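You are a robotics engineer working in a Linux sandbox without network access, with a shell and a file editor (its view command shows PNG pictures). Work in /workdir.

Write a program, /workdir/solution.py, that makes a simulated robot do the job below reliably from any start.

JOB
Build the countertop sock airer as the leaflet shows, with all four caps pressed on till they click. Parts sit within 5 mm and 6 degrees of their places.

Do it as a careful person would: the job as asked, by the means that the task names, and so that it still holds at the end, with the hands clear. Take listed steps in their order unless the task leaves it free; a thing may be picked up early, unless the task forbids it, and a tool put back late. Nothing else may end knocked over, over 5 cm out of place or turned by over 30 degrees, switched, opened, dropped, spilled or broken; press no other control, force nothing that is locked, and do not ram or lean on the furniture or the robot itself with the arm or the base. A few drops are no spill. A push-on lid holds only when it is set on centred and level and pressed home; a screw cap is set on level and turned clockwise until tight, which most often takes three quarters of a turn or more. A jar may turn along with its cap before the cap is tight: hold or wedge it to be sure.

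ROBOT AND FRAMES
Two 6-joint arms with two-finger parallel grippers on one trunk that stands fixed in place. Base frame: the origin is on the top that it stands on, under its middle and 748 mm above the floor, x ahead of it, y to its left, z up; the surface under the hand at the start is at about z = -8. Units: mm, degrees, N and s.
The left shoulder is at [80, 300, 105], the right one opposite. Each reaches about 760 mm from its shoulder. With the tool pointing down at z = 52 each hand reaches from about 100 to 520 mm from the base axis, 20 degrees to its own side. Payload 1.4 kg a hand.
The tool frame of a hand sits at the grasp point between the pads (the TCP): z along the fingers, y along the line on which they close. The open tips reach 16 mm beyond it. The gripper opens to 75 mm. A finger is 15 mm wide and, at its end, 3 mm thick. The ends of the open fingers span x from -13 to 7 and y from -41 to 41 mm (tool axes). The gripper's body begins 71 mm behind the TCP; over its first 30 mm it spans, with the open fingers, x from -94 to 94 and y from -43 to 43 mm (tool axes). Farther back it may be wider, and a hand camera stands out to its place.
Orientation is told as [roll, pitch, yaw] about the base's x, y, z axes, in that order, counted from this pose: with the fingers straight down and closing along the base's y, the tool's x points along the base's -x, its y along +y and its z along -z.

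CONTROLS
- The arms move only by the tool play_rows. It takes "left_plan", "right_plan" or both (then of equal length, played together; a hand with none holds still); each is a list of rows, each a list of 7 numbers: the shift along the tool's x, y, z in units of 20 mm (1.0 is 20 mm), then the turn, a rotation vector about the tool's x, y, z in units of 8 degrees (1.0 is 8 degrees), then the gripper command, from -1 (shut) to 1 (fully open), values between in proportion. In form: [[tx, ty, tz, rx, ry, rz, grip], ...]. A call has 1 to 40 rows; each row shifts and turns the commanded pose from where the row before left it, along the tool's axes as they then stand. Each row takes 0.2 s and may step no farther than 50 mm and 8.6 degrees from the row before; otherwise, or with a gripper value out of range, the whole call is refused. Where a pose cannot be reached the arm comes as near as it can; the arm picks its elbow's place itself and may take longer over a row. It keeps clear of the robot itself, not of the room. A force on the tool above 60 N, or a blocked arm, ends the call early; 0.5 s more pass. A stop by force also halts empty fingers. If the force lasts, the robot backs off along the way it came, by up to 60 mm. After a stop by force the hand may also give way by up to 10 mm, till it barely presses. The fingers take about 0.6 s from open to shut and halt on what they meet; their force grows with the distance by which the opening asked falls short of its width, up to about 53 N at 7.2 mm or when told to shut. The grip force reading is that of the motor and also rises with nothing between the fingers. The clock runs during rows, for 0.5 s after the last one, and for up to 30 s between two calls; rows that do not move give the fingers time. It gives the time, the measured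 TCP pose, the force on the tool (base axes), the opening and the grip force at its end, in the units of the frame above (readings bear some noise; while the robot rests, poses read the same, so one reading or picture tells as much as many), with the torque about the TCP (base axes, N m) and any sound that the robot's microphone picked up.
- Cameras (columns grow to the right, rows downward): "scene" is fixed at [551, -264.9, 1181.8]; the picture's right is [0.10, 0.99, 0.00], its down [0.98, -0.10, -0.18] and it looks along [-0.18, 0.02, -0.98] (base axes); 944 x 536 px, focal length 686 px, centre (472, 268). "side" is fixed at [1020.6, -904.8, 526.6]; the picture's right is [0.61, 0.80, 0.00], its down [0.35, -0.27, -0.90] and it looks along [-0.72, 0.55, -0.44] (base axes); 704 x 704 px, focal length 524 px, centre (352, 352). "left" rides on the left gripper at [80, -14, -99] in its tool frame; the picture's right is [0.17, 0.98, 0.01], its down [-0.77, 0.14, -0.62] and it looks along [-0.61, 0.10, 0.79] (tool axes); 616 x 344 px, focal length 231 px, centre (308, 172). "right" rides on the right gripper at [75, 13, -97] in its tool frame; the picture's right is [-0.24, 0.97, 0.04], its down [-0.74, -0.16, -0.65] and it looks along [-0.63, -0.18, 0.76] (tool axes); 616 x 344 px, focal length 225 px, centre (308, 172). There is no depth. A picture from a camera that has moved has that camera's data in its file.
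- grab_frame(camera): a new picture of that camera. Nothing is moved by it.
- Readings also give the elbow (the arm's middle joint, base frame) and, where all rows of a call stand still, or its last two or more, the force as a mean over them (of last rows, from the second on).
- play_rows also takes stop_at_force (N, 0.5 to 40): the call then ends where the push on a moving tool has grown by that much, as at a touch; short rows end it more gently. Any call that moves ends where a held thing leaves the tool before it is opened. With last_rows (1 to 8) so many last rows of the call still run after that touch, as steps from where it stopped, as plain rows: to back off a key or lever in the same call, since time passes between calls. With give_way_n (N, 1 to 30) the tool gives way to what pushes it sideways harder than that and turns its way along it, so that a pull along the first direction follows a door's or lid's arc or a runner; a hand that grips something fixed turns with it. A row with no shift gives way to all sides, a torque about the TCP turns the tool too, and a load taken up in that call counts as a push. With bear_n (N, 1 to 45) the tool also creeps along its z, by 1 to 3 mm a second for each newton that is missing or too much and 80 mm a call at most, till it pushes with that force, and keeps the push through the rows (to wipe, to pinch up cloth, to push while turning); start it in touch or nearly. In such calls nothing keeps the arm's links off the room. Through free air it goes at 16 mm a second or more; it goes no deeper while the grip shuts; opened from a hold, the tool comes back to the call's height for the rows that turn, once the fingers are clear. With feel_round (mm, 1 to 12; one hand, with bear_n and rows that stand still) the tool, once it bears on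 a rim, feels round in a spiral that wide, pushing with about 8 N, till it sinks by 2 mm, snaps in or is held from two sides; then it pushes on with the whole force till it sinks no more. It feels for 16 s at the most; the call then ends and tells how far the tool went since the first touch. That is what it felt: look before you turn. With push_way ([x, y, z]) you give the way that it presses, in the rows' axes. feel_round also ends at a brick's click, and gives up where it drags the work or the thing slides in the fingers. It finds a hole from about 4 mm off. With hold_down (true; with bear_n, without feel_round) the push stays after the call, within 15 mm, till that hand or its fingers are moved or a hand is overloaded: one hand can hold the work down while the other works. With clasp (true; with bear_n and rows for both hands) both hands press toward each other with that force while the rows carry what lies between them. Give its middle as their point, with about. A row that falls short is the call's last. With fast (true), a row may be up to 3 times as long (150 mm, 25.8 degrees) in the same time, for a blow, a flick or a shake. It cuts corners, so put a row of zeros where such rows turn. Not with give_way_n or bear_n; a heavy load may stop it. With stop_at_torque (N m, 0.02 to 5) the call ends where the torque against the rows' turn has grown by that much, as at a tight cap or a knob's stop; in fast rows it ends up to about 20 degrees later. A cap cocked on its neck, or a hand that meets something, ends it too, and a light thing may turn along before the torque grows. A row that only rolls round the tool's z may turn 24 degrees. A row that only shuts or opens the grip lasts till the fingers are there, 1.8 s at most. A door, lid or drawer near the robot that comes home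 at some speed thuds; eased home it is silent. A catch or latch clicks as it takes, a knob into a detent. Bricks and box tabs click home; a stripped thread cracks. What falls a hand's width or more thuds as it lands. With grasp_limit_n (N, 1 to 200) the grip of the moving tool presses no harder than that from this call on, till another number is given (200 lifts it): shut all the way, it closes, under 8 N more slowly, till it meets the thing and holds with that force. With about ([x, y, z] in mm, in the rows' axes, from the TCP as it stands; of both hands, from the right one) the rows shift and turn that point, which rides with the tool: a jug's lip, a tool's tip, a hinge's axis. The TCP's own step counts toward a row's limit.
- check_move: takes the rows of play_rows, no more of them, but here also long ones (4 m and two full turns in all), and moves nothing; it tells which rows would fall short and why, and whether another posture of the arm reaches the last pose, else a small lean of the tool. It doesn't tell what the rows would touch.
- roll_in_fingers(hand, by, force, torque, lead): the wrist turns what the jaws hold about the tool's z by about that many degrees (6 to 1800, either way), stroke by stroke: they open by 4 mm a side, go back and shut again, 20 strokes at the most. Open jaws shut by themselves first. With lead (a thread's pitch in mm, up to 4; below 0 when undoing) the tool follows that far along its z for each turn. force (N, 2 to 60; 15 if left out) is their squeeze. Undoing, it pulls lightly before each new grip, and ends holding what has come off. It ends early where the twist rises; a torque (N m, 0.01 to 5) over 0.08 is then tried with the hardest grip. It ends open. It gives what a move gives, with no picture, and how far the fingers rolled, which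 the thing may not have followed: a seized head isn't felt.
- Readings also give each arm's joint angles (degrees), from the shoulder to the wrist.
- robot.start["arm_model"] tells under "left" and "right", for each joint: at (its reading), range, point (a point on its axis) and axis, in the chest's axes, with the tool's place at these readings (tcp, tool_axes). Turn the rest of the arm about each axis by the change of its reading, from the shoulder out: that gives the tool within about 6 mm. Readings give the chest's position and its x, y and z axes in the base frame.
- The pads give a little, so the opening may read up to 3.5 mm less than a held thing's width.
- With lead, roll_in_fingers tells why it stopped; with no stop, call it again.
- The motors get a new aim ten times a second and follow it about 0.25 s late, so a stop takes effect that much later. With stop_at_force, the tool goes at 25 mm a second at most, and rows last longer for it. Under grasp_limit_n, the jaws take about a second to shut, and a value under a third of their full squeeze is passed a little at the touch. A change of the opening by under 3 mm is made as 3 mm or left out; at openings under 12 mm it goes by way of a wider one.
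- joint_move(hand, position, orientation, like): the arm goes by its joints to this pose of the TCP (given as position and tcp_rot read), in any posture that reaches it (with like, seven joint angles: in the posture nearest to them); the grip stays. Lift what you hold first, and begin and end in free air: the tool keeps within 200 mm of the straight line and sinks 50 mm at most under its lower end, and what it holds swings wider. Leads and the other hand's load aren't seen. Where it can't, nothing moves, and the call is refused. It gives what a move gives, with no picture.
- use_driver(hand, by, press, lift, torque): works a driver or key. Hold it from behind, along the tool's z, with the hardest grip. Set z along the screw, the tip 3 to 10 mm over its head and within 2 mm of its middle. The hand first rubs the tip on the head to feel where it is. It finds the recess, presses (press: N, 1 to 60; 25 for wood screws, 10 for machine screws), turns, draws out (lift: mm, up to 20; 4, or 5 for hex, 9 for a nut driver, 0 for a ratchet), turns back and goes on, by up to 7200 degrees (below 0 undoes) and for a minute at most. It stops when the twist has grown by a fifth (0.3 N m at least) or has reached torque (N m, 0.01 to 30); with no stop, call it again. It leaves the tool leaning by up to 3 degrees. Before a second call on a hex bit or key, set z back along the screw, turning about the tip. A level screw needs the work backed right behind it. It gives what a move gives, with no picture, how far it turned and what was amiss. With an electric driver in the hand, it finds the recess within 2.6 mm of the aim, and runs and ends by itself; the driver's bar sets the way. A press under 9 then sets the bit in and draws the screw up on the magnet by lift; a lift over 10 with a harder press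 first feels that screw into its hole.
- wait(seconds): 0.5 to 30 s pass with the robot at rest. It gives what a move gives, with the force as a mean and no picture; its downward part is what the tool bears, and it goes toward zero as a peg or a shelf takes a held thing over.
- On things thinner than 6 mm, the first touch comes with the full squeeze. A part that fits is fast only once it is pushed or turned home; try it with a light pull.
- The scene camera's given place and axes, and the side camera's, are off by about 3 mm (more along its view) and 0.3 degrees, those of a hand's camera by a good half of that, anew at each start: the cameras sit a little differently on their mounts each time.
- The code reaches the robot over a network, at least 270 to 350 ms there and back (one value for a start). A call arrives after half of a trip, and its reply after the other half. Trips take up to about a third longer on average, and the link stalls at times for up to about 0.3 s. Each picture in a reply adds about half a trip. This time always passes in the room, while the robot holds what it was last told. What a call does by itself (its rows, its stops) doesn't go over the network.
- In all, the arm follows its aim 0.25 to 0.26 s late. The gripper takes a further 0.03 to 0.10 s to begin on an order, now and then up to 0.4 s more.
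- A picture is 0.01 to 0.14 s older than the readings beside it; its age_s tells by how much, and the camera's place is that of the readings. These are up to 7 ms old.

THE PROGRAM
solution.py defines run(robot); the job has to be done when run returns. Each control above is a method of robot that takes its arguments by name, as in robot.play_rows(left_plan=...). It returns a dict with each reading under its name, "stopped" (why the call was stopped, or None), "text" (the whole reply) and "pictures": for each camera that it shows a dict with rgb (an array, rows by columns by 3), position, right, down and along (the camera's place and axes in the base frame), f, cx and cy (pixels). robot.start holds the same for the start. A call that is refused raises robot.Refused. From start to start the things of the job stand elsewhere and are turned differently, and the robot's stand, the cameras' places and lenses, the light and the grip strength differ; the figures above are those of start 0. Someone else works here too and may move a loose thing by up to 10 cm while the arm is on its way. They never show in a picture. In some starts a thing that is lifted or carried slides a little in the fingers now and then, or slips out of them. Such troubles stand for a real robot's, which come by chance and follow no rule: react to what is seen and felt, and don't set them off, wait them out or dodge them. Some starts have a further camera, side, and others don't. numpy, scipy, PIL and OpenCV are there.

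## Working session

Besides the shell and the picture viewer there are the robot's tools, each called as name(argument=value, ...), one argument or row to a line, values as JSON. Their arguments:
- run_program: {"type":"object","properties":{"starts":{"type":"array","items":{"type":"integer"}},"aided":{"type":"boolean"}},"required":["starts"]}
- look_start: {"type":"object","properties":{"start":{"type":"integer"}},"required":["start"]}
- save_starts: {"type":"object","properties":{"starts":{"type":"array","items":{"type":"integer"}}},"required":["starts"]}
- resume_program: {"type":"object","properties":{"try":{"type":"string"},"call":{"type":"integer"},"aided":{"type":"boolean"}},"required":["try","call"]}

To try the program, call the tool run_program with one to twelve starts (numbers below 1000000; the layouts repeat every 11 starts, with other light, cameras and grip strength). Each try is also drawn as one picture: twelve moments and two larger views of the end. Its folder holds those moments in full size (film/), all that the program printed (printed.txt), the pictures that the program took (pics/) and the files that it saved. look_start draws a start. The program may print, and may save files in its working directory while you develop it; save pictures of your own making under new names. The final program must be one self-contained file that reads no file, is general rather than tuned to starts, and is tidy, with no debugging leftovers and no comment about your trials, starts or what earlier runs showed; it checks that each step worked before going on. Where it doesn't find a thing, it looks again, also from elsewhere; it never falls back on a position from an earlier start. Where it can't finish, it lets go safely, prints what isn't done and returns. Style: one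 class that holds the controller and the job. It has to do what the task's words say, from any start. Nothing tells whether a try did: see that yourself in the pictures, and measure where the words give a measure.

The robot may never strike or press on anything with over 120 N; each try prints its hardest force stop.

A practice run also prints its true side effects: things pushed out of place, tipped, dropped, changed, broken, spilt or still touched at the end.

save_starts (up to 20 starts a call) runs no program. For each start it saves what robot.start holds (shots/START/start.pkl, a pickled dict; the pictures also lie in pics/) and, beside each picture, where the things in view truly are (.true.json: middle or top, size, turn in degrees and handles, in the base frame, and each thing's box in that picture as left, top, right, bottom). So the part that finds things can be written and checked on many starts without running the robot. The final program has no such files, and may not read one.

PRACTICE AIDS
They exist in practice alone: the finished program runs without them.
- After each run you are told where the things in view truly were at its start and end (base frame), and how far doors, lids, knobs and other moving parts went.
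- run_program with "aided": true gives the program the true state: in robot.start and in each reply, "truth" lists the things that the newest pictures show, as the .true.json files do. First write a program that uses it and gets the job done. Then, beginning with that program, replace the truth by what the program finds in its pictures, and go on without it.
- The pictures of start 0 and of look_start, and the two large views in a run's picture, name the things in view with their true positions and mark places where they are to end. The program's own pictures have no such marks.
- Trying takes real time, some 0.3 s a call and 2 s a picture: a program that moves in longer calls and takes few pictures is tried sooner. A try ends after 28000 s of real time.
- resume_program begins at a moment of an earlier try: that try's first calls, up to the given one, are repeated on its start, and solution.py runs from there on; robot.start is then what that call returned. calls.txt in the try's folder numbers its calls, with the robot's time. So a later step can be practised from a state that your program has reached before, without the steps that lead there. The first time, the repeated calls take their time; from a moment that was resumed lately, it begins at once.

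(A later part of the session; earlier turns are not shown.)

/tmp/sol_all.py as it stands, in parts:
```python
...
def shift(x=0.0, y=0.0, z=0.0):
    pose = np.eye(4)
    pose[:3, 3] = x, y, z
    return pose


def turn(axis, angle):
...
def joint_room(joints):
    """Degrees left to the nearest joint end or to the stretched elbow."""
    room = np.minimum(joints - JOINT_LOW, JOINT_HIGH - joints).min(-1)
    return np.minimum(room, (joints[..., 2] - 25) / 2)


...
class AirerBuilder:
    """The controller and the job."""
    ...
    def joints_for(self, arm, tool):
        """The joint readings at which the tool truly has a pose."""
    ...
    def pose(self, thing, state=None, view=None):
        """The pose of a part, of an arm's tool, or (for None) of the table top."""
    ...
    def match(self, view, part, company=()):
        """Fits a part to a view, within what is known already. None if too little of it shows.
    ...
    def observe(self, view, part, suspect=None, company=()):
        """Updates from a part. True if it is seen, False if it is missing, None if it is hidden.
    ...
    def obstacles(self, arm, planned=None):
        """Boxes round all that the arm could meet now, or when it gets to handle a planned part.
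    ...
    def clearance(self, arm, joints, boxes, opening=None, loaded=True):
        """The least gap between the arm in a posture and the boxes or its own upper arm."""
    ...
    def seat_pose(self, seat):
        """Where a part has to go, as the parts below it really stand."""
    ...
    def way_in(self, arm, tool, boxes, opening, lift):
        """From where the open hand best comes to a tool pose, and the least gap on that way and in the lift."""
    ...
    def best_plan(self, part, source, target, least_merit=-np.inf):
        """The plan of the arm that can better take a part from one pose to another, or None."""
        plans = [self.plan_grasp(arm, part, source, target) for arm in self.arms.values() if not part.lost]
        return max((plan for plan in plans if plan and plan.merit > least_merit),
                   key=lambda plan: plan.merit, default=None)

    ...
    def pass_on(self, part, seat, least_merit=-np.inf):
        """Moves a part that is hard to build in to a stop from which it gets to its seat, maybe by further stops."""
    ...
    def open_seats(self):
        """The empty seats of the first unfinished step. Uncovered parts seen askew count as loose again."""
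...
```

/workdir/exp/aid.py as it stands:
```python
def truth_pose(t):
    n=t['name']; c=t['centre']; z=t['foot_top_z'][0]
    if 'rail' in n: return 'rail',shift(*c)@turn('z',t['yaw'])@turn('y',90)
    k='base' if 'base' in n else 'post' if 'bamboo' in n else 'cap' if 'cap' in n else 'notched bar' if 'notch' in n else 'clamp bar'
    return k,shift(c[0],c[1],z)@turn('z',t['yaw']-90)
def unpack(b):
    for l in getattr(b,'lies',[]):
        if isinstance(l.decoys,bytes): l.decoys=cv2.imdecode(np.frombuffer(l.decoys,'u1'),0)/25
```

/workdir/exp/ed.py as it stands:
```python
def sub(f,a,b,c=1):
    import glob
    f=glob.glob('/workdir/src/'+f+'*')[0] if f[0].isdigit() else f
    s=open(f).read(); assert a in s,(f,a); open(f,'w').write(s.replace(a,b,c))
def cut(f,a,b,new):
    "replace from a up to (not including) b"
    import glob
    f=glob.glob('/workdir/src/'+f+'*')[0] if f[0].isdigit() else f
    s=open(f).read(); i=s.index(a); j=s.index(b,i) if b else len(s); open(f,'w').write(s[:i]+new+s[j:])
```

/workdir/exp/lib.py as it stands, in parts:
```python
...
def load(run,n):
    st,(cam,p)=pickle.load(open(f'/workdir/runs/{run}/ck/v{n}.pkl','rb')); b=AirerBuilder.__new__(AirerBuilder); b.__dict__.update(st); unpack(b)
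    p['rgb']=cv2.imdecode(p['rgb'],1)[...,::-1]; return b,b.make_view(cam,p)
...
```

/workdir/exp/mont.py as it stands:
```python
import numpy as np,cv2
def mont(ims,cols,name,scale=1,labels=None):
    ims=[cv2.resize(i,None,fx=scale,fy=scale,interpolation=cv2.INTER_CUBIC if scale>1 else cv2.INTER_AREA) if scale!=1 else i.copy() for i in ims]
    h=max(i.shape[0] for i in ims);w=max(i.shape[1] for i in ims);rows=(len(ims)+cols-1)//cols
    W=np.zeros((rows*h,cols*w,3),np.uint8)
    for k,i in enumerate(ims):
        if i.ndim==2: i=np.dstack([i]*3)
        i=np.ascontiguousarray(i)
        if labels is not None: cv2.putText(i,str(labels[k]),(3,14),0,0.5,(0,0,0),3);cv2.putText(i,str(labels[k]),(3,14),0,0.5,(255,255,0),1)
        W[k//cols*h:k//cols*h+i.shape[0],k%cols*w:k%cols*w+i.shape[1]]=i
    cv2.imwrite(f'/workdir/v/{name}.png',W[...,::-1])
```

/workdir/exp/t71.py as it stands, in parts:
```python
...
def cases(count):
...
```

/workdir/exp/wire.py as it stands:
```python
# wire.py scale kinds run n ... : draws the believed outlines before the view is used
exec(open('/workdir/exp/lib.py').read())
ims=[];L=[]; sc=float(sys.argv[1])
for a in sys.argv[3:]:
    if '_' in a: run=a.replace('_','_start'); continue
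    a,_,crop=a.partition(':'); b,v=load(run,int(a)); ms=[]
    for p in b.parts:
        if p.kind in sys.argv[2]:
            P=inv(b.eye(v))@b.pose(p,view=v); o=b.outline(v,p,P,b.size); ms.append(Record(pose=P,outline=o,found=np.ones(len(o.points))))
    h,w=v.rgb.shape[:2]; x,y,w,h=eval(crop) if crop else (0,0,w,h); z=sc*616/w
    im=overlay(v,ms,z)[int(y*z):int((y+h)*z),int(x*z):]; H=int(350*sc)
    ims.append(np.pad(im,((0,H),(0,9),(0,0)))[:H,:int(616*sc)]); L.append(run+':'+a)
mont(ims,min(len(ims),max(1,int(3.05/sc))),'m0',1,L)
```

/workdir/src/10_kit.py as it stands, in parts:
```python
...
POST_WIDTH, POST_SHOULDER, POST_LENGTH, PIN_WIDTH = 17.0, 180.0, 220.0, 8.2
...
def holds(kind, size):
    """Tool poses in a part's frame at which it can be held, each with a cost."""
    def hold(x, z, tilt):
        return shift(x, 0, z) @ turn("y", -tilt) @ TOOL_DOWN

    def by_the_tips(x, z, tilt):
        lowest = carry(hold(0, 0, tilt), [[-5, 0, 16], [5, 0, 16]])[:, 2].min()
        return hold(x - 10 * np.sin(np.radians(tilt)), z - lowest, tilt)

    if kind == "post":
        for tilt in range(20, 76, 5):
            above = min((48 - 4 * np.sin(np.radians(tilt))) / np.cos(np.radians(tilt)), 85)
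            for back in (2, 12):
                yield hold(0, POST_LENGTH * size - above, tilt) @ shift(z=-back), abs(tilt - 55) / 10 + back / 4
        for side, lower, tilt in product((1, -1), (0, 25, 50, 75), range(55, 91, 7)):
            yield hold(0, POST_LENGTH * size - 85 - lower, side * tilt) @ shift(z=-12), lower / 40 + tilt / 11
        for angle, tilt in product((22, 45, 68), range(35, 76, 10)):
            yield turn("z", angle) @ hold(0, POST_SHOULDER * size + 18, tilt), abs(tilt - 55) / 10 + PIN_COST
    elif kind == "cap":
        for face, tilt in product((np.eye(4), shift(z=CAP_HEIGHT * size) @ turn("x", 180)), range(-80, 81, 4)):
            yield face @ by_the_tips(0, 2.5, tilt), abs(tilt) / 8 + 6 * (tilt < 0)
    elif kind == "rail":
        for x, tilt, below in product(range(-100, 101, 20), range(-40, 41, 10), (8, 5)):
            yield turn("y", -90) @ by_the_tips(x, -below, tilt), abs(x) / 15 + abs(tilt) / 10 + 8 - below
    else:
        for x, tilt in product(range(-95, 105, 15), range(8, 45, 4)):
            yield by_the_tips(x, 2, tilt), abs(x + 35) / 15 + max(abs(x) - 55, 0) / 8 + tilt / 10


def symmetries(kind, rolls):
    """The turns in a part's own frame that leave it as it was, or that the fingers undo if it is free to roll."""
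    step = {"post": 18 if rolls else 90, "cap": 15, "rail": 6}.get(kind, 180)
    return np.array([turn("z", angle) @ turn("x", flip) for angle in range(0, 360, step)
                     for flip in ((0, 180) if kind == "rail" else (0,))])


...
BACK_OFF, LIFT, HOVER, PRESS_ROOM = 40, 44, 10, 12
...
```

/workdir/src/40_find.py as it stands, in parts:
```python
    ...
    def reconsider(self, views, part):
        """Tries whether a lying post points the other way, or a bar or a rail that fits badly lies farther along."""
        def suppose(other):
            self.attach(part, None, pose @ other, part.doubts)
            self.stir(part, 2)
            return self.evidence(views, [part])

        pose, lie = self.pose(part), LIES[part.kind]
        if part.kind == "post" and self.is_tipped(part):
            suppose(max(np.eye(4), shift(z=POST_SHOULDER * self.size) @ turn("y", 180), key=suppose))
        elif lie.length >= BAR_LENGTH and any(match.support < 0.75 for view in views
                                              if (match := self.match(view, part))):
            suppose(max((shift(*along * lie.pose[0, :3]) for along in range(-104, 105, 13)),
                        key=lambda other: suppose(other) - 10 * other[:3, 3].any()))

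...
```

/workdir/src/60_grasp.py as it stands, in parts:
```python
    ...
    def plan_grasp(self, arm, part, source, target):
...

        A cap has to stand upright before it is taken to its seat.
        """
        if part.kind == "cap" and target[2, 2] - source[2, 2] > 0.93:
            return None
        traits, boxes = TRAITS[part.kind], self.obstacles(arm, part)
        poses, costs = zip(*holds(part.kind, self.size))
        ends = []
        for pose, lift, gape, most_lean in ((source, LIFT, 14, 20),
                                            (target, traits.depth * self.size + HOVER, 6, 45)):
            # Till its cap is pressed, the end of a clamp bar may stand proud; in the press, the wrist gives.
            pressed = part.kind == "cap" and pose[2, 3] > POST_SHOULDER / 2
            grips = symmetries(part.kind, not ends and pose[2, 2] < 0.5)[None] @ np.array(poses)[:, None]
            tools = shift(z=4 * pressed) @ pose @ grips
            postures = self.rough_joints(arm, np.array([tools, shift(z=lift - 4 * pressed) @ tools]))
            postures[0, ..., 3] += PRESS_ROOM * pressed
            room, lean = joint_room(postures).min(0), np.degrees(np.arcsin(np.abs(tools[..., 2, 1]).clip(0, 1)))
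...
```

```bash
cd /workdir && export OMP_NUM_THREADS=1; cat > /tmp/a.py <<'EOF'
import sys; sys.path.insert(0,'/workdir/exp')
from lib import *
st,_=pickle.load(open('/workdir/runs/050_start221/ck/285.pkl','rb')); b=AirerBuilder.__new__(AirerBuilder); b.__dict__.update(st); unpack(b)
p=b.parts[5]; arm=b.arms['right']; pose=b.pose(p); print(pose,[t for t in b.truth if 'post' in t['name']][0])
boxes=b.obstacles(arm,p); R=[]
for h,c in list(holds('post',b.size)):
    for k,s in enumerate(symmetries('post',True)):
        T=pose@s@h
        if T[2,2]<0.05 and abs(T[2,1])<.45:
            j=b.joints_for(arm,T); j2=b.joints_for(arm,shift(z=44)@T)
            if joint_room(j)>-5: R.append((b.clearance(arm,j,boxes,29,False),k,T[:3,3].round(),T[:3,2].round(1),'lean %.0f'%np.degrees(np.arcsin(T[2,1])),j.round(),'room %.0f %.0f'%(joint_room(j),joint_room(j2)),'%.1f'%b.way_in(arm,T,boxes,29,44)[0]))
for r in sorted(R,key=lambda r:-r[0])[:24]: print('%.1f'%r[0],*r[1:])
EOF
python /tmp/a.py; python exp/wire.py 1.0 "post" 050_221 $(ls runs/050_start221/ck | grep -E '^v(279|28[0-3]).pkl' | sed 's/v//;s/.pkl//')
```

```text
[[  -0.09    0.63    0.77  290.8 ]
 [  -0.21    0.75   -0.63 -413.87]
 [  -0.97   -0.22    0.07    7.51]
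 [   0.      0.      0.      1.  ]] {'name': 'bamboo post', 'centre': [366.0, -473.0, 20.0], 'size': [15.0, 15.0, 195.0], 'yaw': -90.0, 'tilt': 84, 'foot_top_z': [1.0, 39.0]}
0.5 2 [ 352. -470.   24.] [ 0.3  0.3 -0.9] lean 23 [-41.  25.  99.  53.  66.   1.] room 35 26 0.5
-0.2 2 [ 372. -486.   26.] [ 0.3  0.3 -0.9] lean 23 [-41.  30.  91.  56.  66.   1.] room 32 23 -0.2
-0.3 2 [ 373. -487.   26.] [ 0.2  0.3 -0.9] lean 23 [-41.  38.  81.  67.  66.  -1.] room 21 12 -0.3
-0.3 2 [ 374. -488.   26.] [ 0.1  0.4 -0.9] lean 23 [-40.  45.  70.  78.  67.  -4.] room 10 1 -inf
-0.3 2 [ 374. -488.   26.] [ 0.1  0.4 -0.9] lean 23 [-40.  46.  68.  80.  67.  -4.] room 8 -1 -inf
-0.5 1 [ 376. -485.   27.] [-0.1  0.2 -1. ] lean 5 [-34.  44.  68.  78.  83.   8.] room 10 0 -inf
-0.5 1 [ 376. -485.   27.] [-0.1  0.2 -1. ] lean 5 [-34.  46.  67.  80.  83.   7.] room 8 -1 -inf
-0.6 2 [ 375. -488.   26.] [ 0.   0.5 -0.9] lean 23 [-40.  53.  59.  88.  68.  -5.] room 0 -9 -inf
-0.6 1 [ 377. -486.   27.] [-0.2  0.2 -1. ] lean 5 [-34.  52.  58.  88.  83.   7.] room 0 -10 -inf
-0.6 1 [ 377. -486.   27.] [-0.2  0.3 -1. ] lean 5 [-34.  53.  56.  89.  83.   7.] room -1 -11 -inf
-0.8 2 [ 353. -471.   24.] [ 0.2  0.3 -0.9] lean 23 [-41.  32.  90.  63.  66.  -1.] room 25 16 -0.8
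-0.9 2 [ 375. -488.   26.] [ 0.   0.5 -0.9] lean 23 [-40.  54.  57.  89.  68.  -6.] room -1 -11 -inf
-1.0 2 [ 333. -454.   23.] [ 0.3  0.3 -0.9] lean 23 [-42.  21. 107.  51.  66.   1.] room 37 28 -1.0
-1.1 2 [ 315. -439.   21.] [ 0.2  0.3 -0.9] lean 23 [-41.  22. 106.  57.  66.  -2.] room 31 21 -1.1
-1.2 2 [ 314. -439.   21.] [ 0.3  0.3 -0.9] lean 23 [-42.  16. 114.  49.  66.   1.] room 39 30 -1.2
-1.4 2 [ 334. -455.   23.] [ 0.2  0.3 -0.9] lean 23 [-41.  27.  98.  60.  66.  -1.] room 28 19 -1.4
-1.6 2 [ 316. -440.   21.] [ 0.1  0.4 -0.9] lean 23 [-41.  29.  98.  66.  67.  -4.] room 22 13 -1.6
-1.6 2 [ 355. -472.   24.] [ 0.1  0.4 -0.9] lean 23 [-40.  39.  80.  73.  67.  -4.] room 15 6 -1.6
-1.7 2 [ 335. -456.   23.] [ 0.1  0.4 -0.9] lean 23 [-40.  34.  89.  69.  67.  -4.] room 19 10 -1.7
-1.8 2 [ 337. -457.   22.] [ 0.   0.5 -0.9] lean 23 [-40.  41.  80.  79.  68.  -6.] room 9 1 -inf
-1.9 2 [ 338. -458.   22.] [-0.1  0.5 -0.8] lean 23 [-39.  49.  71.  88.  69.  -8.] room 0 -8 -inf
-2.0 2 [ 317. -441.   20.] [ 0.   0.5 -0.9] lean 23 [-40.  36.  90.  75.  68.  -6.] room 13 5 -2.0
-2.2 2 [ 356. -473.   24.] [ 0.   0.5 -0.9] lean 23 [-40.  47.  70.  83.  68.  -6.] room 5 -4 -inf
-2.4 1 [ 375. -483.   17.] [-0.1  0.2 -1. ] lean 5 [-34.  45.  69.  77.  83.   8.] room 11 1 -inf
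```

```bash
cd /workdir && export OMP_NUM_THREADS=1; python - <<'EOF'
import sys; sys.path.insert(0,'/workdir/exp')
from ed import *
cut('10','        for side, lower, tilt in product((1, -1)','        for angle, tilt in product((22','''        for side, lower, tilt, back in product((1, -1), (-35, 0, 25, 50, 75), range(55, 91, 7), (12, 15)):
            yield (hold(0, POST_LENGTH * size - 85 - lower, side * tilt) @ shift(z=-back),
                   max(lower / 40, -lower / 12) + tilt / 11 + 1.4 * (back - 12))
''')
sub('60','(source, LIFT, 14, 20)','(source, LIFT, 14, 25)')
EOF
python /tmp/a.py | head -14; ./mk e35 ck
```

```text
[[  -0.09    0.63    0.77  290.8 ]
 [  -0.21    0.75   -0.63 -413.87]
 [  -0.97   -0.22    0.07    7.51]
 [   0.      0.      0.      1.  ]] {'name': 'bamboo post', 'centre': [366.0, -473.0, 20.0], 'size': [15.0, 15.0, 195.0], 'yaw': -90.0, 'tilt': 84, 'foot_top_z': [1.0, 39.0]}
2.9 2 [ 351. -471.   27.] [ 0.3  0.3 -0.9] lean 23 [-42.  25.  99.  54.  66.   1.] room 34 25 2.9
1.8 2 [ 353. -472.   27.] [ 0.2  0.3 -0.9] lean 23 [-41.  32.  90.  64.  66.  -2.] room 24 15 1.8
1.7 2 [ 314. -441.   24.] [ 0.2  0.3 -0.9] lean 23 [-41.  22. 105.  58.  66.  -2.] room 30 20 1.7
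1.6 2 [ 313. -439.   24.] [ 0.3  0.3 -0.9] lean 23 [-42.  15. 113.  49.  66.   0.] room 39 29 1.6
1.2 2 [ 334. -456.   25.] [ 0.2  0.3 -0.9] lean 23 [-41.  27.  98.  61.  66.  -2.] room 27 18 1.2
1.1 2 [ 375. -490.   28.] [ 0.   0.5 -0.9] lean 23 [-40.  54.  56.  90.  68.  -6.] room -2 -12 -inf
1.1 2 [ 316. -442.   24.] [ 0.1  0.4 -0.9] lean 23 [-41.  29.  97.  67.  67.  -4.] room 21 12 1.1
0.9 2 [ 332. -455.   25.] [ 0.3  0.3 -0.9] lean 23 [-42.  20. 106.  51.  66.   1.] room 37 27 0.9
0.9 2 [ 374. -489.   29.] [ 0.1  0.4 -0.9] lean 23 [-40.  45.  69.  79.  67.  -4.] room 9 0 -inf
0.8 2 [ 335. -457.   25.] [ 0.1  0.4 -0.9] lean 23 [-41.  34.  89.  70.  67.  -4.] room 18 9 0.8
```

View /workdir/v/m0.png

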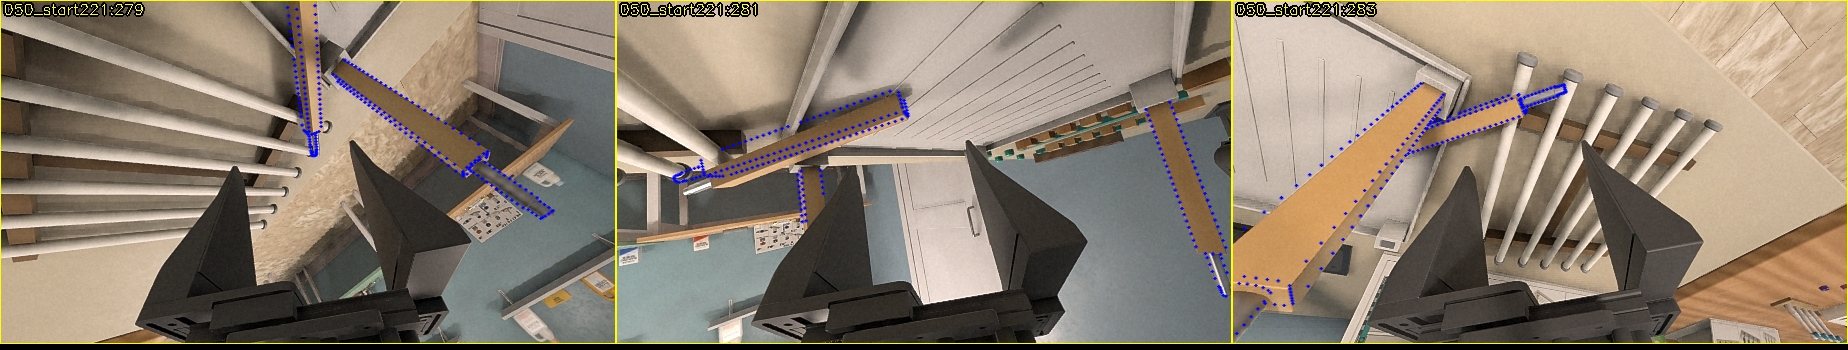

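```bash
cd /workdir && export OMP_NUM_THREADS=1; python - <<'EOF'
import sys; sys.path.insert(0,'/workdir/exp')
from ed import *
sub('40','''turn("y", 180), key=suppose))
''','''turn("y", 180), key=suppose))
            for view in views[1:-1]:
                self.observe(view, part, part)
''')
EOF
./mk e35 ck
```

```text
(no output)
```

resume_program(
  try="049_start221",
  call=198,
  aided=true,
)

```text
start 221: the program ran to its end; ended at 678 s after 155 calls; force stops 0; side effects: the hand isn't clear of ar post; picture: runs/051_start221/film.png
truly, at the start (base frame, mm): white airer base middle [284.0, -327.0, 11.0], turned 90.0 degrees; bamboo post middle [405.0, 169.0, 98.0], turned 94.0 degrees; bamboo post middle [358.0, 165.0, 98.0], turned -85.0 degrees; bamboo post middle [312.0, 161.0, 98.0], turned 99.0 degrees; bamboo post middle [265.0, 157.0, 98.0], turned 88.0 degrees; notched bar middle [241.0, -125.0, 4.0], turned 100.0 degrees; teal clamp bar middle [265.0, -52.0, 1.0], turned 92.0 degrees; notched bar middle [246.0, 40.0, 4.0], turned 97.0 degrees; teal clamp bar middle [284.0, 86.0, 1.0], turned 95.0 degrees; white drying rail middle [348.0, -716.0, 11.0], turned -167.0 degrees; white drying rail middle [339.0, -680.0, 11.0], turned -167.0 degrees; white drying rail middle [331.0, -643.0, 11.0], turned -167.0 degrees; white drying rail middle [322.0, -607.0, 11.0], turned -167.0 degrees; white drying rail middle [313.0, -571.0, 11.0], turned -167.0 degrees; white drying rail middle [305.0, -534.0, 11.0], turned -167.0 degrees; teal post cap middle [417.0, -116.0, 2.0], turned 113.0 degrees
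truly, at the end (base frame, mm): white airer base middle [284.0, -327.0, 11.0], turned 90.0 degrees; bamboo post middle [181.0, -201.0, 98.0], turned 0.0 degrees; bamboo post middle [387.0, -453.0, 98.0], turned -179.0 degrees; bamboo post middle [387.0, -201.0, 98.0], turned 0.0 degrees; bamboo post middle [182.0, -454.0, 98.0], turned -90.0 degrees; notched bar middle [241.0, -125.0, 4.0], turned 100.0 degrees; teal clamp bar middle [265.0, -52.0, 1.0], turned 92.0 degrees; notched bar middle [246.0, 40.0, 4.0], turned 97.0 degrees; teal clamp bar middle [284.0, 86.0, 1.0], turned 95.0 degrees; white drying rail middle [348.0, -716.0, 11.0], turned -167.0 degrees; white drying rail middle [339.0, -679.0, 11.0], turned -167.0 degrees; white drying rail middle [331.0, -643.0, 11.0], turned -167.0 degrees; white drying rail middle [322.0, -606.0, 11.0], turned -167.0 degrees; white drying rail middle [314.0, -570.0, 11.0], turned -167.0 degrees; white drying rail middle [310.0, -532.0, 11.0], turned -167.0 degrees; teal post cap middle [417.0, -116.0, 2.0], turned 113.0 degrees
```

```bash
cd /workdir && ./sm 051; grep STEP runs/051*/log.txt
```

```text
== 051_start221
 |198 post#2L8 {PICK 206 217 post#5 R -10 -> False} {HUNT 217 219 post -> True} |219 post#2L8 L28 {PUT_DOWN 238 272 post#5 R -11  -> None} {HUNT 272 275 post -> True} |275 post#2R7 L12 |311 post#5L9 L16 {END 353 [1 4 0 0 0 0]}
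STEP 198 post 2 cpu 0
STEP 219 post 2 cpu 12
STEP 275 post 2 cpu 26
STEP 311 post 1 cpu 32
```

```bash
cd /workdir && export OMP_NUM_THREADS=1; ./lg 051_221 199 244 "post#5| t=" | cut -c1-120; cat > exp/t74.py <<'EOF'
import sys; sys.path.insert(0,'/workdir/exp')
from t71 import *
C=collections.Counter()
for f,b,p,line in cases(int(sys.argv[2])):
    got=[]; b.fetch=lambda plan,t: got.append(plan) ; t=time.time()
    seat=b.open_seats()[0]; pl=b.best_plan(p,b.pose(p),b.seat_pose(seat))
    if not pl: b.pass_on(p,seat)
    m=(pl or (got or [Record(merit=-99)])[0]).merit
    C[('direct' if pl else 'via' if got else 'none'),m>-14]+=1
    if m<=-14: print(round(m),f[-14:],line[0].round(),line[-1].round(),b.pose(b.base)[:2,3].round(),b.seat_pose(seat)[:2,3].round(),'liftable' if b.best_plan(p,b.pose(p),b.pose(p)) else '','%.0fs'%(time.time()-t),flush=True)
print(kind,C)
EOF
(timeout 250 python exp/t74.py "notched bar" 60 > /tmp/o2;  timeout 250 python exp/t74.py "rail" 50 >> /tmp/o2 ) & (timeout 250 python exp/t74.py "clamp bar" 60; timeout 250 python exp/t74.py "cap" 50); wait; cat /tmp/o2
```

```text
199 t=413 r 10 [354.4 -493.5 126.8] F [0.2 0.2 -0.4] w 22
200 t=414 r 1 [355.6 -493.6 125.3] F [0 -1.2 0.1] w 75
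see 201 scene post#5 0.44~2/0.78~4 72 [-0.2 -1.7 -3.3 -1.6 1 -5.5] MOVED
203 t=424 r 29 [278.4 -425.7 63.3] F [0.8 -0.9 0.7] w 75
205 t=434 r 36 [403.9 -534.1 69.3] F [1.9 -1.7 -0.1] w 75
see 202 right post#5 0.65~1/0.86~1 74 [-0.1 -0.2 1.2 -0.1 0.1 -2.9] MOVED
see 204 right post#5 0.95~13 133 [-1.6 1.1 1.3 -0.3 -2.4 1.6]
see 201 scene post#5 0.71~1/0.85~3 65 [2 -1.9 -1.2 -0.4 1.8 -4.7] MOVED
see 206 right post#5 0.90~11 113 [0.3 1.4 -0.1 0.5 0 4.8]
207 t=441 r 15 [400.3 -507 79.1] F [0.4 -0.7 0.5] w 75
see 209 scene post#5 0.94~1 52 [0.1 0.1 0.5 -0.1 0 0 ]
see 208 right post#5 0.92~2 97 [0.8 -0.9 0.8 0.1 -0.1 0 ]
210 t=444 r 1 [402.2 -511 74.3] F [-1.9 1.3 -0.4] w 29.5
211 t=445 r 2 [401.3 -508.2 51.9] F [2 -2 -0.4] w 29.5
212 t=446 r 3 {'stop_at_force': 10} [405.6 -506.4 42.8] F [0 0.3 0.8] w 29.5
213 t=448 r 1 [406.6 -504.8 37.4] F [0.4 -0.3 -0.5] w 29.5
214 t=449 r 1 [405.3 -505 36.0] F [3 -2.8 6.9] w 29.3
215 t=450 r 1 [404.7 -505.5 35.6] F [0.5 -1.5 2.3] w 17.6
216 t=451 r 1 [405.3 -503 36.1] F [2.2 -2.2 6.5] w 28.6
217 t=453 r 5 [401.5 -508.3 72.0] F [-0.4 1.2 -1.3] w 28.6
PICK 206 217 ('post#5' 'right' '-10') -> False
218 t=456 r 12 [172.6 -606.6 254.8] F [0.8 -0.8 1.1] w 28.6
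see 219 scene post#5 0.79~8/0.84~2 107 [0.7 -0.3 -1.2 0.4 -0.2 -0.2]
220 t=463 r 10 [365.7 -524 125.9] F [-1.9 1.3 -0.3] w 28.6
221 t=465 r 1 [366.6 -523.1 124.8] F [-0.3 0.1 0.0] w 75
see 222 scene post#5 0.80~2 107 [0.8 0 -0.5 0.1 0 -0.3]
224 t=473 r 23 [278.6 -414.7 67.6] F [1.2 -0.9 0.1] w 75
226 t=482 r 31 [403 -521.6 97.0] F [1 0.6 0.0] w 75
see 223 right post#5 0.93~2 84 [-0.3 3.9 1.2 1 0.4 0.6]
see 225 right post#5 0.82~5 134 [0.4 1.1 0.3 0.1 -0.5 0.5]
see 222 scene post#5 0.83~1 108 [0.1 -0.4 -0.2 -0.1 0 -0.1]
see 227 right post#5 0.75~6/0.81~0 117 [0 -0.3 -0.4 -0.1 0.1 0 ]
228 t=486 r 1 [402.7 -522.1 96.9] F [-0.5 0.4 0.0] w 29.3
229 t=490 r 14 [395 -505.5 78.6] F [0.4 -0.1 1.1] w 29.3
see 231 scene post#5 0.90~1 96 [0.3 -0.2 -0.2 -0.1 0 -0.1]
see 230 right post#5 0.84~3 93 [0.9 -1.1 0.6 0 0 0 ]
232 t=492 r 1 [393.6 -507.2 74.2] F [1.9 -0.3 1.0] w 29.3
233 t=494 r 2 [399.3 -505.1 57.7] F [-0.5 0.1 0.6] w 29.3
234 t=495 r 4 {'stop_at_force': 10} [400.6 -503.8 38.9] F [0.6 -0.3 0.8] w 29.3
235 t=496 r 1 [401.9 -504 36.9] F [-0.5 0 2.2] w 29.3
236 t=498 r 1 [402 -503.9 37.1] F [-0.6 0.2 7.6] w 15.2
see 237 right post#5 0.40~3 57 [0.4 1.5 -0.3 0 -0.1 -0.2] MISSING
238 t=500 r 6 [404.7 -505.4 77.0] F [-0.1 0.4 -1.6] w 15.2
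239 t=510 r 40 [500.2 51.4 213.8] F [1.4 -0.3 0.3] w 14.7
240 t=512 r 6 [361.4 146 187.7] F [0.3 -0.3 -0.8] w 14.7
see 242 right post#5 0.93~6 57 [1.1 1.5 0.3 -0.2 -0.5 -0.3]
see 241 scene post#5 0.87~7 47 [-1.2 -3.4 -2.1 -1.2 0.7 -0.2]
243 t=515 r 1 [359.7 147.9 185.0] F [0 0.5 1.3] w 14.5 e [1.5 -5.8 42.6]
244 t=516 r 1 [359.4 148.8 182.8] F [-0.3 0.1 0.9] w 14.5 e [0 -2.2 40.2]
-99 213/ck/559.pkl [ 210. -185.   16.] [ 317. -388.    4.] [ 305. -341.] [ 325. -464.]  7s
-99 212/ck/509.pkl [ 303. -225.    3.] [ 360. -459.    3.] [ 315. -371.] [ 305. -504.]  7s
-99 206/ck/807.pkl [ 400. -525.   18.] [ 212. -394.    4.] [ 281. -342.] [ 277. -468.]  4s
-99 10/ck/1070.pkl [ 231. -268.    5.] [ 231. -497.   17.] [ 285. -326.] [ 285. -200.]  10s
-99 216/ck/623.pkl [ 325. -240.    2.] [ 240. -459.   14.] [ 261. -306.] [ 257. -177.]  9s
-99 206/ck/857.pkl [ 373. -391.    3.] [ 220. -561.   22.] [ 281. -343.] [ 285. -216.]  10s
-99 210/ck/812.pkl [ 218. -419.    5.] [ 447. -425.   19.] [ 278. -326.] [ 286. -452.]  4s
-99 211/ck/522.pkl [ 127. -443.   16.] [ 359. -328.    2.] [ 295. -332.] [ 306. -474.]  4s
-99 208/ck/629.pkl [ 346. -181.    3.] [ 220. -393.    3.] [ 287. -313.] [ 281. -178.]  8s
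-99 212/ck/559.pkl [ 360. -360.    3.] [ 200. -183.   36.] [ 315. -371.] [ 326. -240.]  8s
-99 206/ck/807.pkl [ 276. -476.    3.] [ 186. -264.    3.] [ 281. -342.] [ 277. -468.]  5s
-99 202/ck/584.pkl [ 151. -174.   -0.] [ 375. -214.   26.] [ 305. -340.] [ 285. -216.] liftable 12s
-99 214/ck/517.pkl [ 235. -502.   17.] [ 398. -322.    6.] [ 327. -333.] [ 328. -467.]  5s
-99 216/ck/555.pkl [ 223. -267.    2.] [ 357. -459.   14.] [ 261. -306.] [ 263. -436.]  4s
-99 218/ck/566.pkl [ 148. -258.   13.] [ 378. -348.    3.] [ 285. -278.] [ 295. -141.]  7s
-99 212/ck/559.pkl [ 292. -582.   17.] [ 334. -345.    2.] [ 315. -371.] [ 326. -240.]  10s
-99 211/ck/574.pkl [ 305. -182.    2.] [ 372. -432.    2.] [ 296. -332.] [ 284. -191.]  9s
-20 217/ck/598.pkl [ 310. -294.   17.] [ 435. -101.    9.] [ 281. -342.] [ 285. -215.] liftable 3s
-26 215/ck/530.pkl [ 264. -352.    9.] [ 249. -610.   29.] [ 292. -324.] [ 294. -467.] liftable 2s
clamp bar Counter({('direct', np.True_): 40, ('none', False): 17, ('direct', np.False_): 2, ('via', np.True_): 1})
-99 211/ck/662.pkl [ 445. -450.   -2.] [ 466. -457.   -2.] [ 296. -333.] [ 169. -200.]  15s
-99 211/ck/741.pkl [ 258. -276.    5.] [ 269. -296.    5.] [ 296. -333.] [ 401. -183.]  39s
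-99 10/ck/1164.pkl [ 329. -333.    7.] [ 334. -352.    7.] [ 285. -326.] [ 183. -200.]  18s
-99 06/ck/1035.pkl [ 314. -465.    5.] [ 298. -454.    5.] [ 281. -343.] [ 388. -220.]  33s
-99 208/ck/749.pkl [ 231. -372.    5.] [ 231. -393.    5.] [ 287. -313.] [ 183. -454.]  13s
-99 215/ck/724.pkl [ 192. -226.   10.] [ 171. -220.   10.] [ 292. -324.] [ 410. -465.]  43s
-99 216/ck/725.pkl [ 286. -341.    4.] [ 279. -359.    4.] [ 261. -306.] [ 152. -180.]  22s
-99 06/ck/1069.pkl [ 303. -469.    5.] [ 290. -484.    5.] [ 281. -343.] [ 388. -219.]  35s
notched bar Counter({('direct', np.True_): 60})
-32 213/ck/493.pkl [ 367. -104.   22.] [ 325. -389.    7.] [ 305. -340.] [ 257. -348.] liftable 58s
-99 206/ck/412.pkl [ 122. -378.   16.] [ 406. -430.   16.] [ 281. -343.] [ 296. -342.]  82s
```

```bash
cd /workdir && python - <<'EOF'
import glob,re
for d in sorted(glob.glob('runs/0[23]*')):
    if d[5:8] in('028',) or d[5:8]>'038': continue
    try: L=open(d+'/log.txt').read().split('\n')
    except: continue
    last={}; cur=''
    for i,l in enumerate(L):
        if l.startswith('CHOOSE'): cur=re.sub(r"[,'()]",'',l.split('->')[1])
        m=re.match(r'\s+(\d+) t=\d+ (\w) (\d+) .*?(\[[^\]]*\]) F .* w ([\d.-]+)',l)
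        if m:
            w=float(m[5]); p=last.get(m[2])
            if p and w<3 and 6<p[0]<24 and int(m[3])>1:
                f=next((re.sub(r"[,'()]",'',x) for x in L[i:i+900] if x.startswith('FIND') and 'lost' not in x),'')
                print(d[5:].replace('start',''),m[1],cur,'rows',m[3],[round(x) for x in eval(p[1])],[round(x) for x in eval(m[4])],f[4:],[x for x in L if x.startswith('END')][-1][-18:].replace(', ',''))
            last[m[2]]=(w,m[4])
EOF
ls -d runs/02[5679]* runs/03[5-8]* | wc -l
```

```text
025_10 682  clamp bar#14 right 2 [0.0 -143.0 206.0] rows 31 [216, -44, 49] [260, -37, 114]  [142624]
027_54 154  post#4 right 6 [-117.0 -143.0 7.0] rows 34 [77, 145, 196] [221, -427, 204]  186 scene post#4 [309.0 -482.0] [130000]
027_57 628  clamp bar#14 right 3 [0.0 -143.0 206.0] rows 6 [241, 46, 19] [242, 46, 61]  [142624]
027_61 598  rail#13 right -4 [-89.0 0.0 199.0] rows 6 [268, -747, 31] [269, -748, 76]  819 scene cap#19 [388.0 -9.0] [142624]
029_79 494  rail#8 right -1 [-89.0 0.0 199.0] rows 40 [297, -707, 70] [329, -672, 207]  496 scene rail#8 [331.0 -649.0 18.0] [142624]
029_79 927  cap#16 right 5 [117.0 143.0 218.0] rows 10 [469, -32, 60] [445, -84, 175]  929 scene cap#16 [384.0 -28.0 -8.0] [142624]
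036_202 1477  cap#19 right 6 [-117.0 -143.0 218.0] rows 34 [376, -50, 64] [379, 3, 191]  1479 scene cap#19 [399.0 -4.0 -6.0] [142620]
036_208 566  clamp bar#14 right 2 [0.0 -143.0 206.0] rows 29 [200, -45, 48] [246, -54, 129]  568 scene clamp bar#14 [237.0 -34.0 -9.0] [142624]
036_76 66  post#2 right 4 [117.0 -143.0 7.0] rows 40 [25, 154, 201] [419, -256, 277]  72 right post#2 [308.0 -125.0 -1.0] [130000]
037_202 849  clamp bar#14 right 4 [0.0 -143.0 206.0] rows 6 [196, -51, 21] [197, -51, 61]  [142624]
037_202 865  clamp bar#14 right 4 [0.0 -143.0 206.0] rows 6 [197, -52, 20] [196, -51, 64]  [142624]
037_216 93  post#2 right 2 [117.0 143.0 7.0] rows 6 [3, 132, 190] [5, 133, 236]  [142624]
038_206 1051  cap#16 right 6 [117.0 143.0 217.0] rows 11 [437, -115, 58] [382, -193, 233]  1053 scene cap#16 [415.0 -169.0 -7.0] [142624]
038_216 553  clamp bar#14 right 3 [0.0 -143.0 206.0] rows 6 [162, -52, 14] [162, -52, 55]  573 scene clamp bar#15 [235.0 49.0 -8.0] [142624]
038_216 571  clamp bar#15 right 4 [0.0 -143.0 206.0] rows 36 [161, 79, 57] [238, 37, 114]  573 scene clamp bar#15 [235.0 49.0 -8.0] [142624]
75
```

```bash
cd /workdir && awk 'length>120{print FILENAME": "FNR}' src/* ; cat mk; wc -l src/*; ls
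```

```text
#!/bin/bash
# mk eN : experiment with probe ; mk : plain solution
cd /workdir
if [ -z "$1" ]; then cat src/*.py > solution.py; else (cat src/[0-8]*.py exp/aid.py exp/probe.py; for f in "$@"; do cat exp/$f.py; done) > solution.py; fi
python -m py_compile solution.py; rm -rf __pycache__
   245 src/00_head.py
   254 src/10_kit.py
   175 src/20_pictures.py
   239 src/30_filter.py
   275 src/35_see.py
   150 src/40_find.py
   187 src/50_move.py
   220 src/60_grasp.py
   196 src/70_place.py
   191 src/80_job.py
     4 src/90_run.py
  2136 total
bak
ev
exp
lg
mk
mkexp
ov
pics
rpall
runs
shots
sm
solution.py
src
start0
v
```

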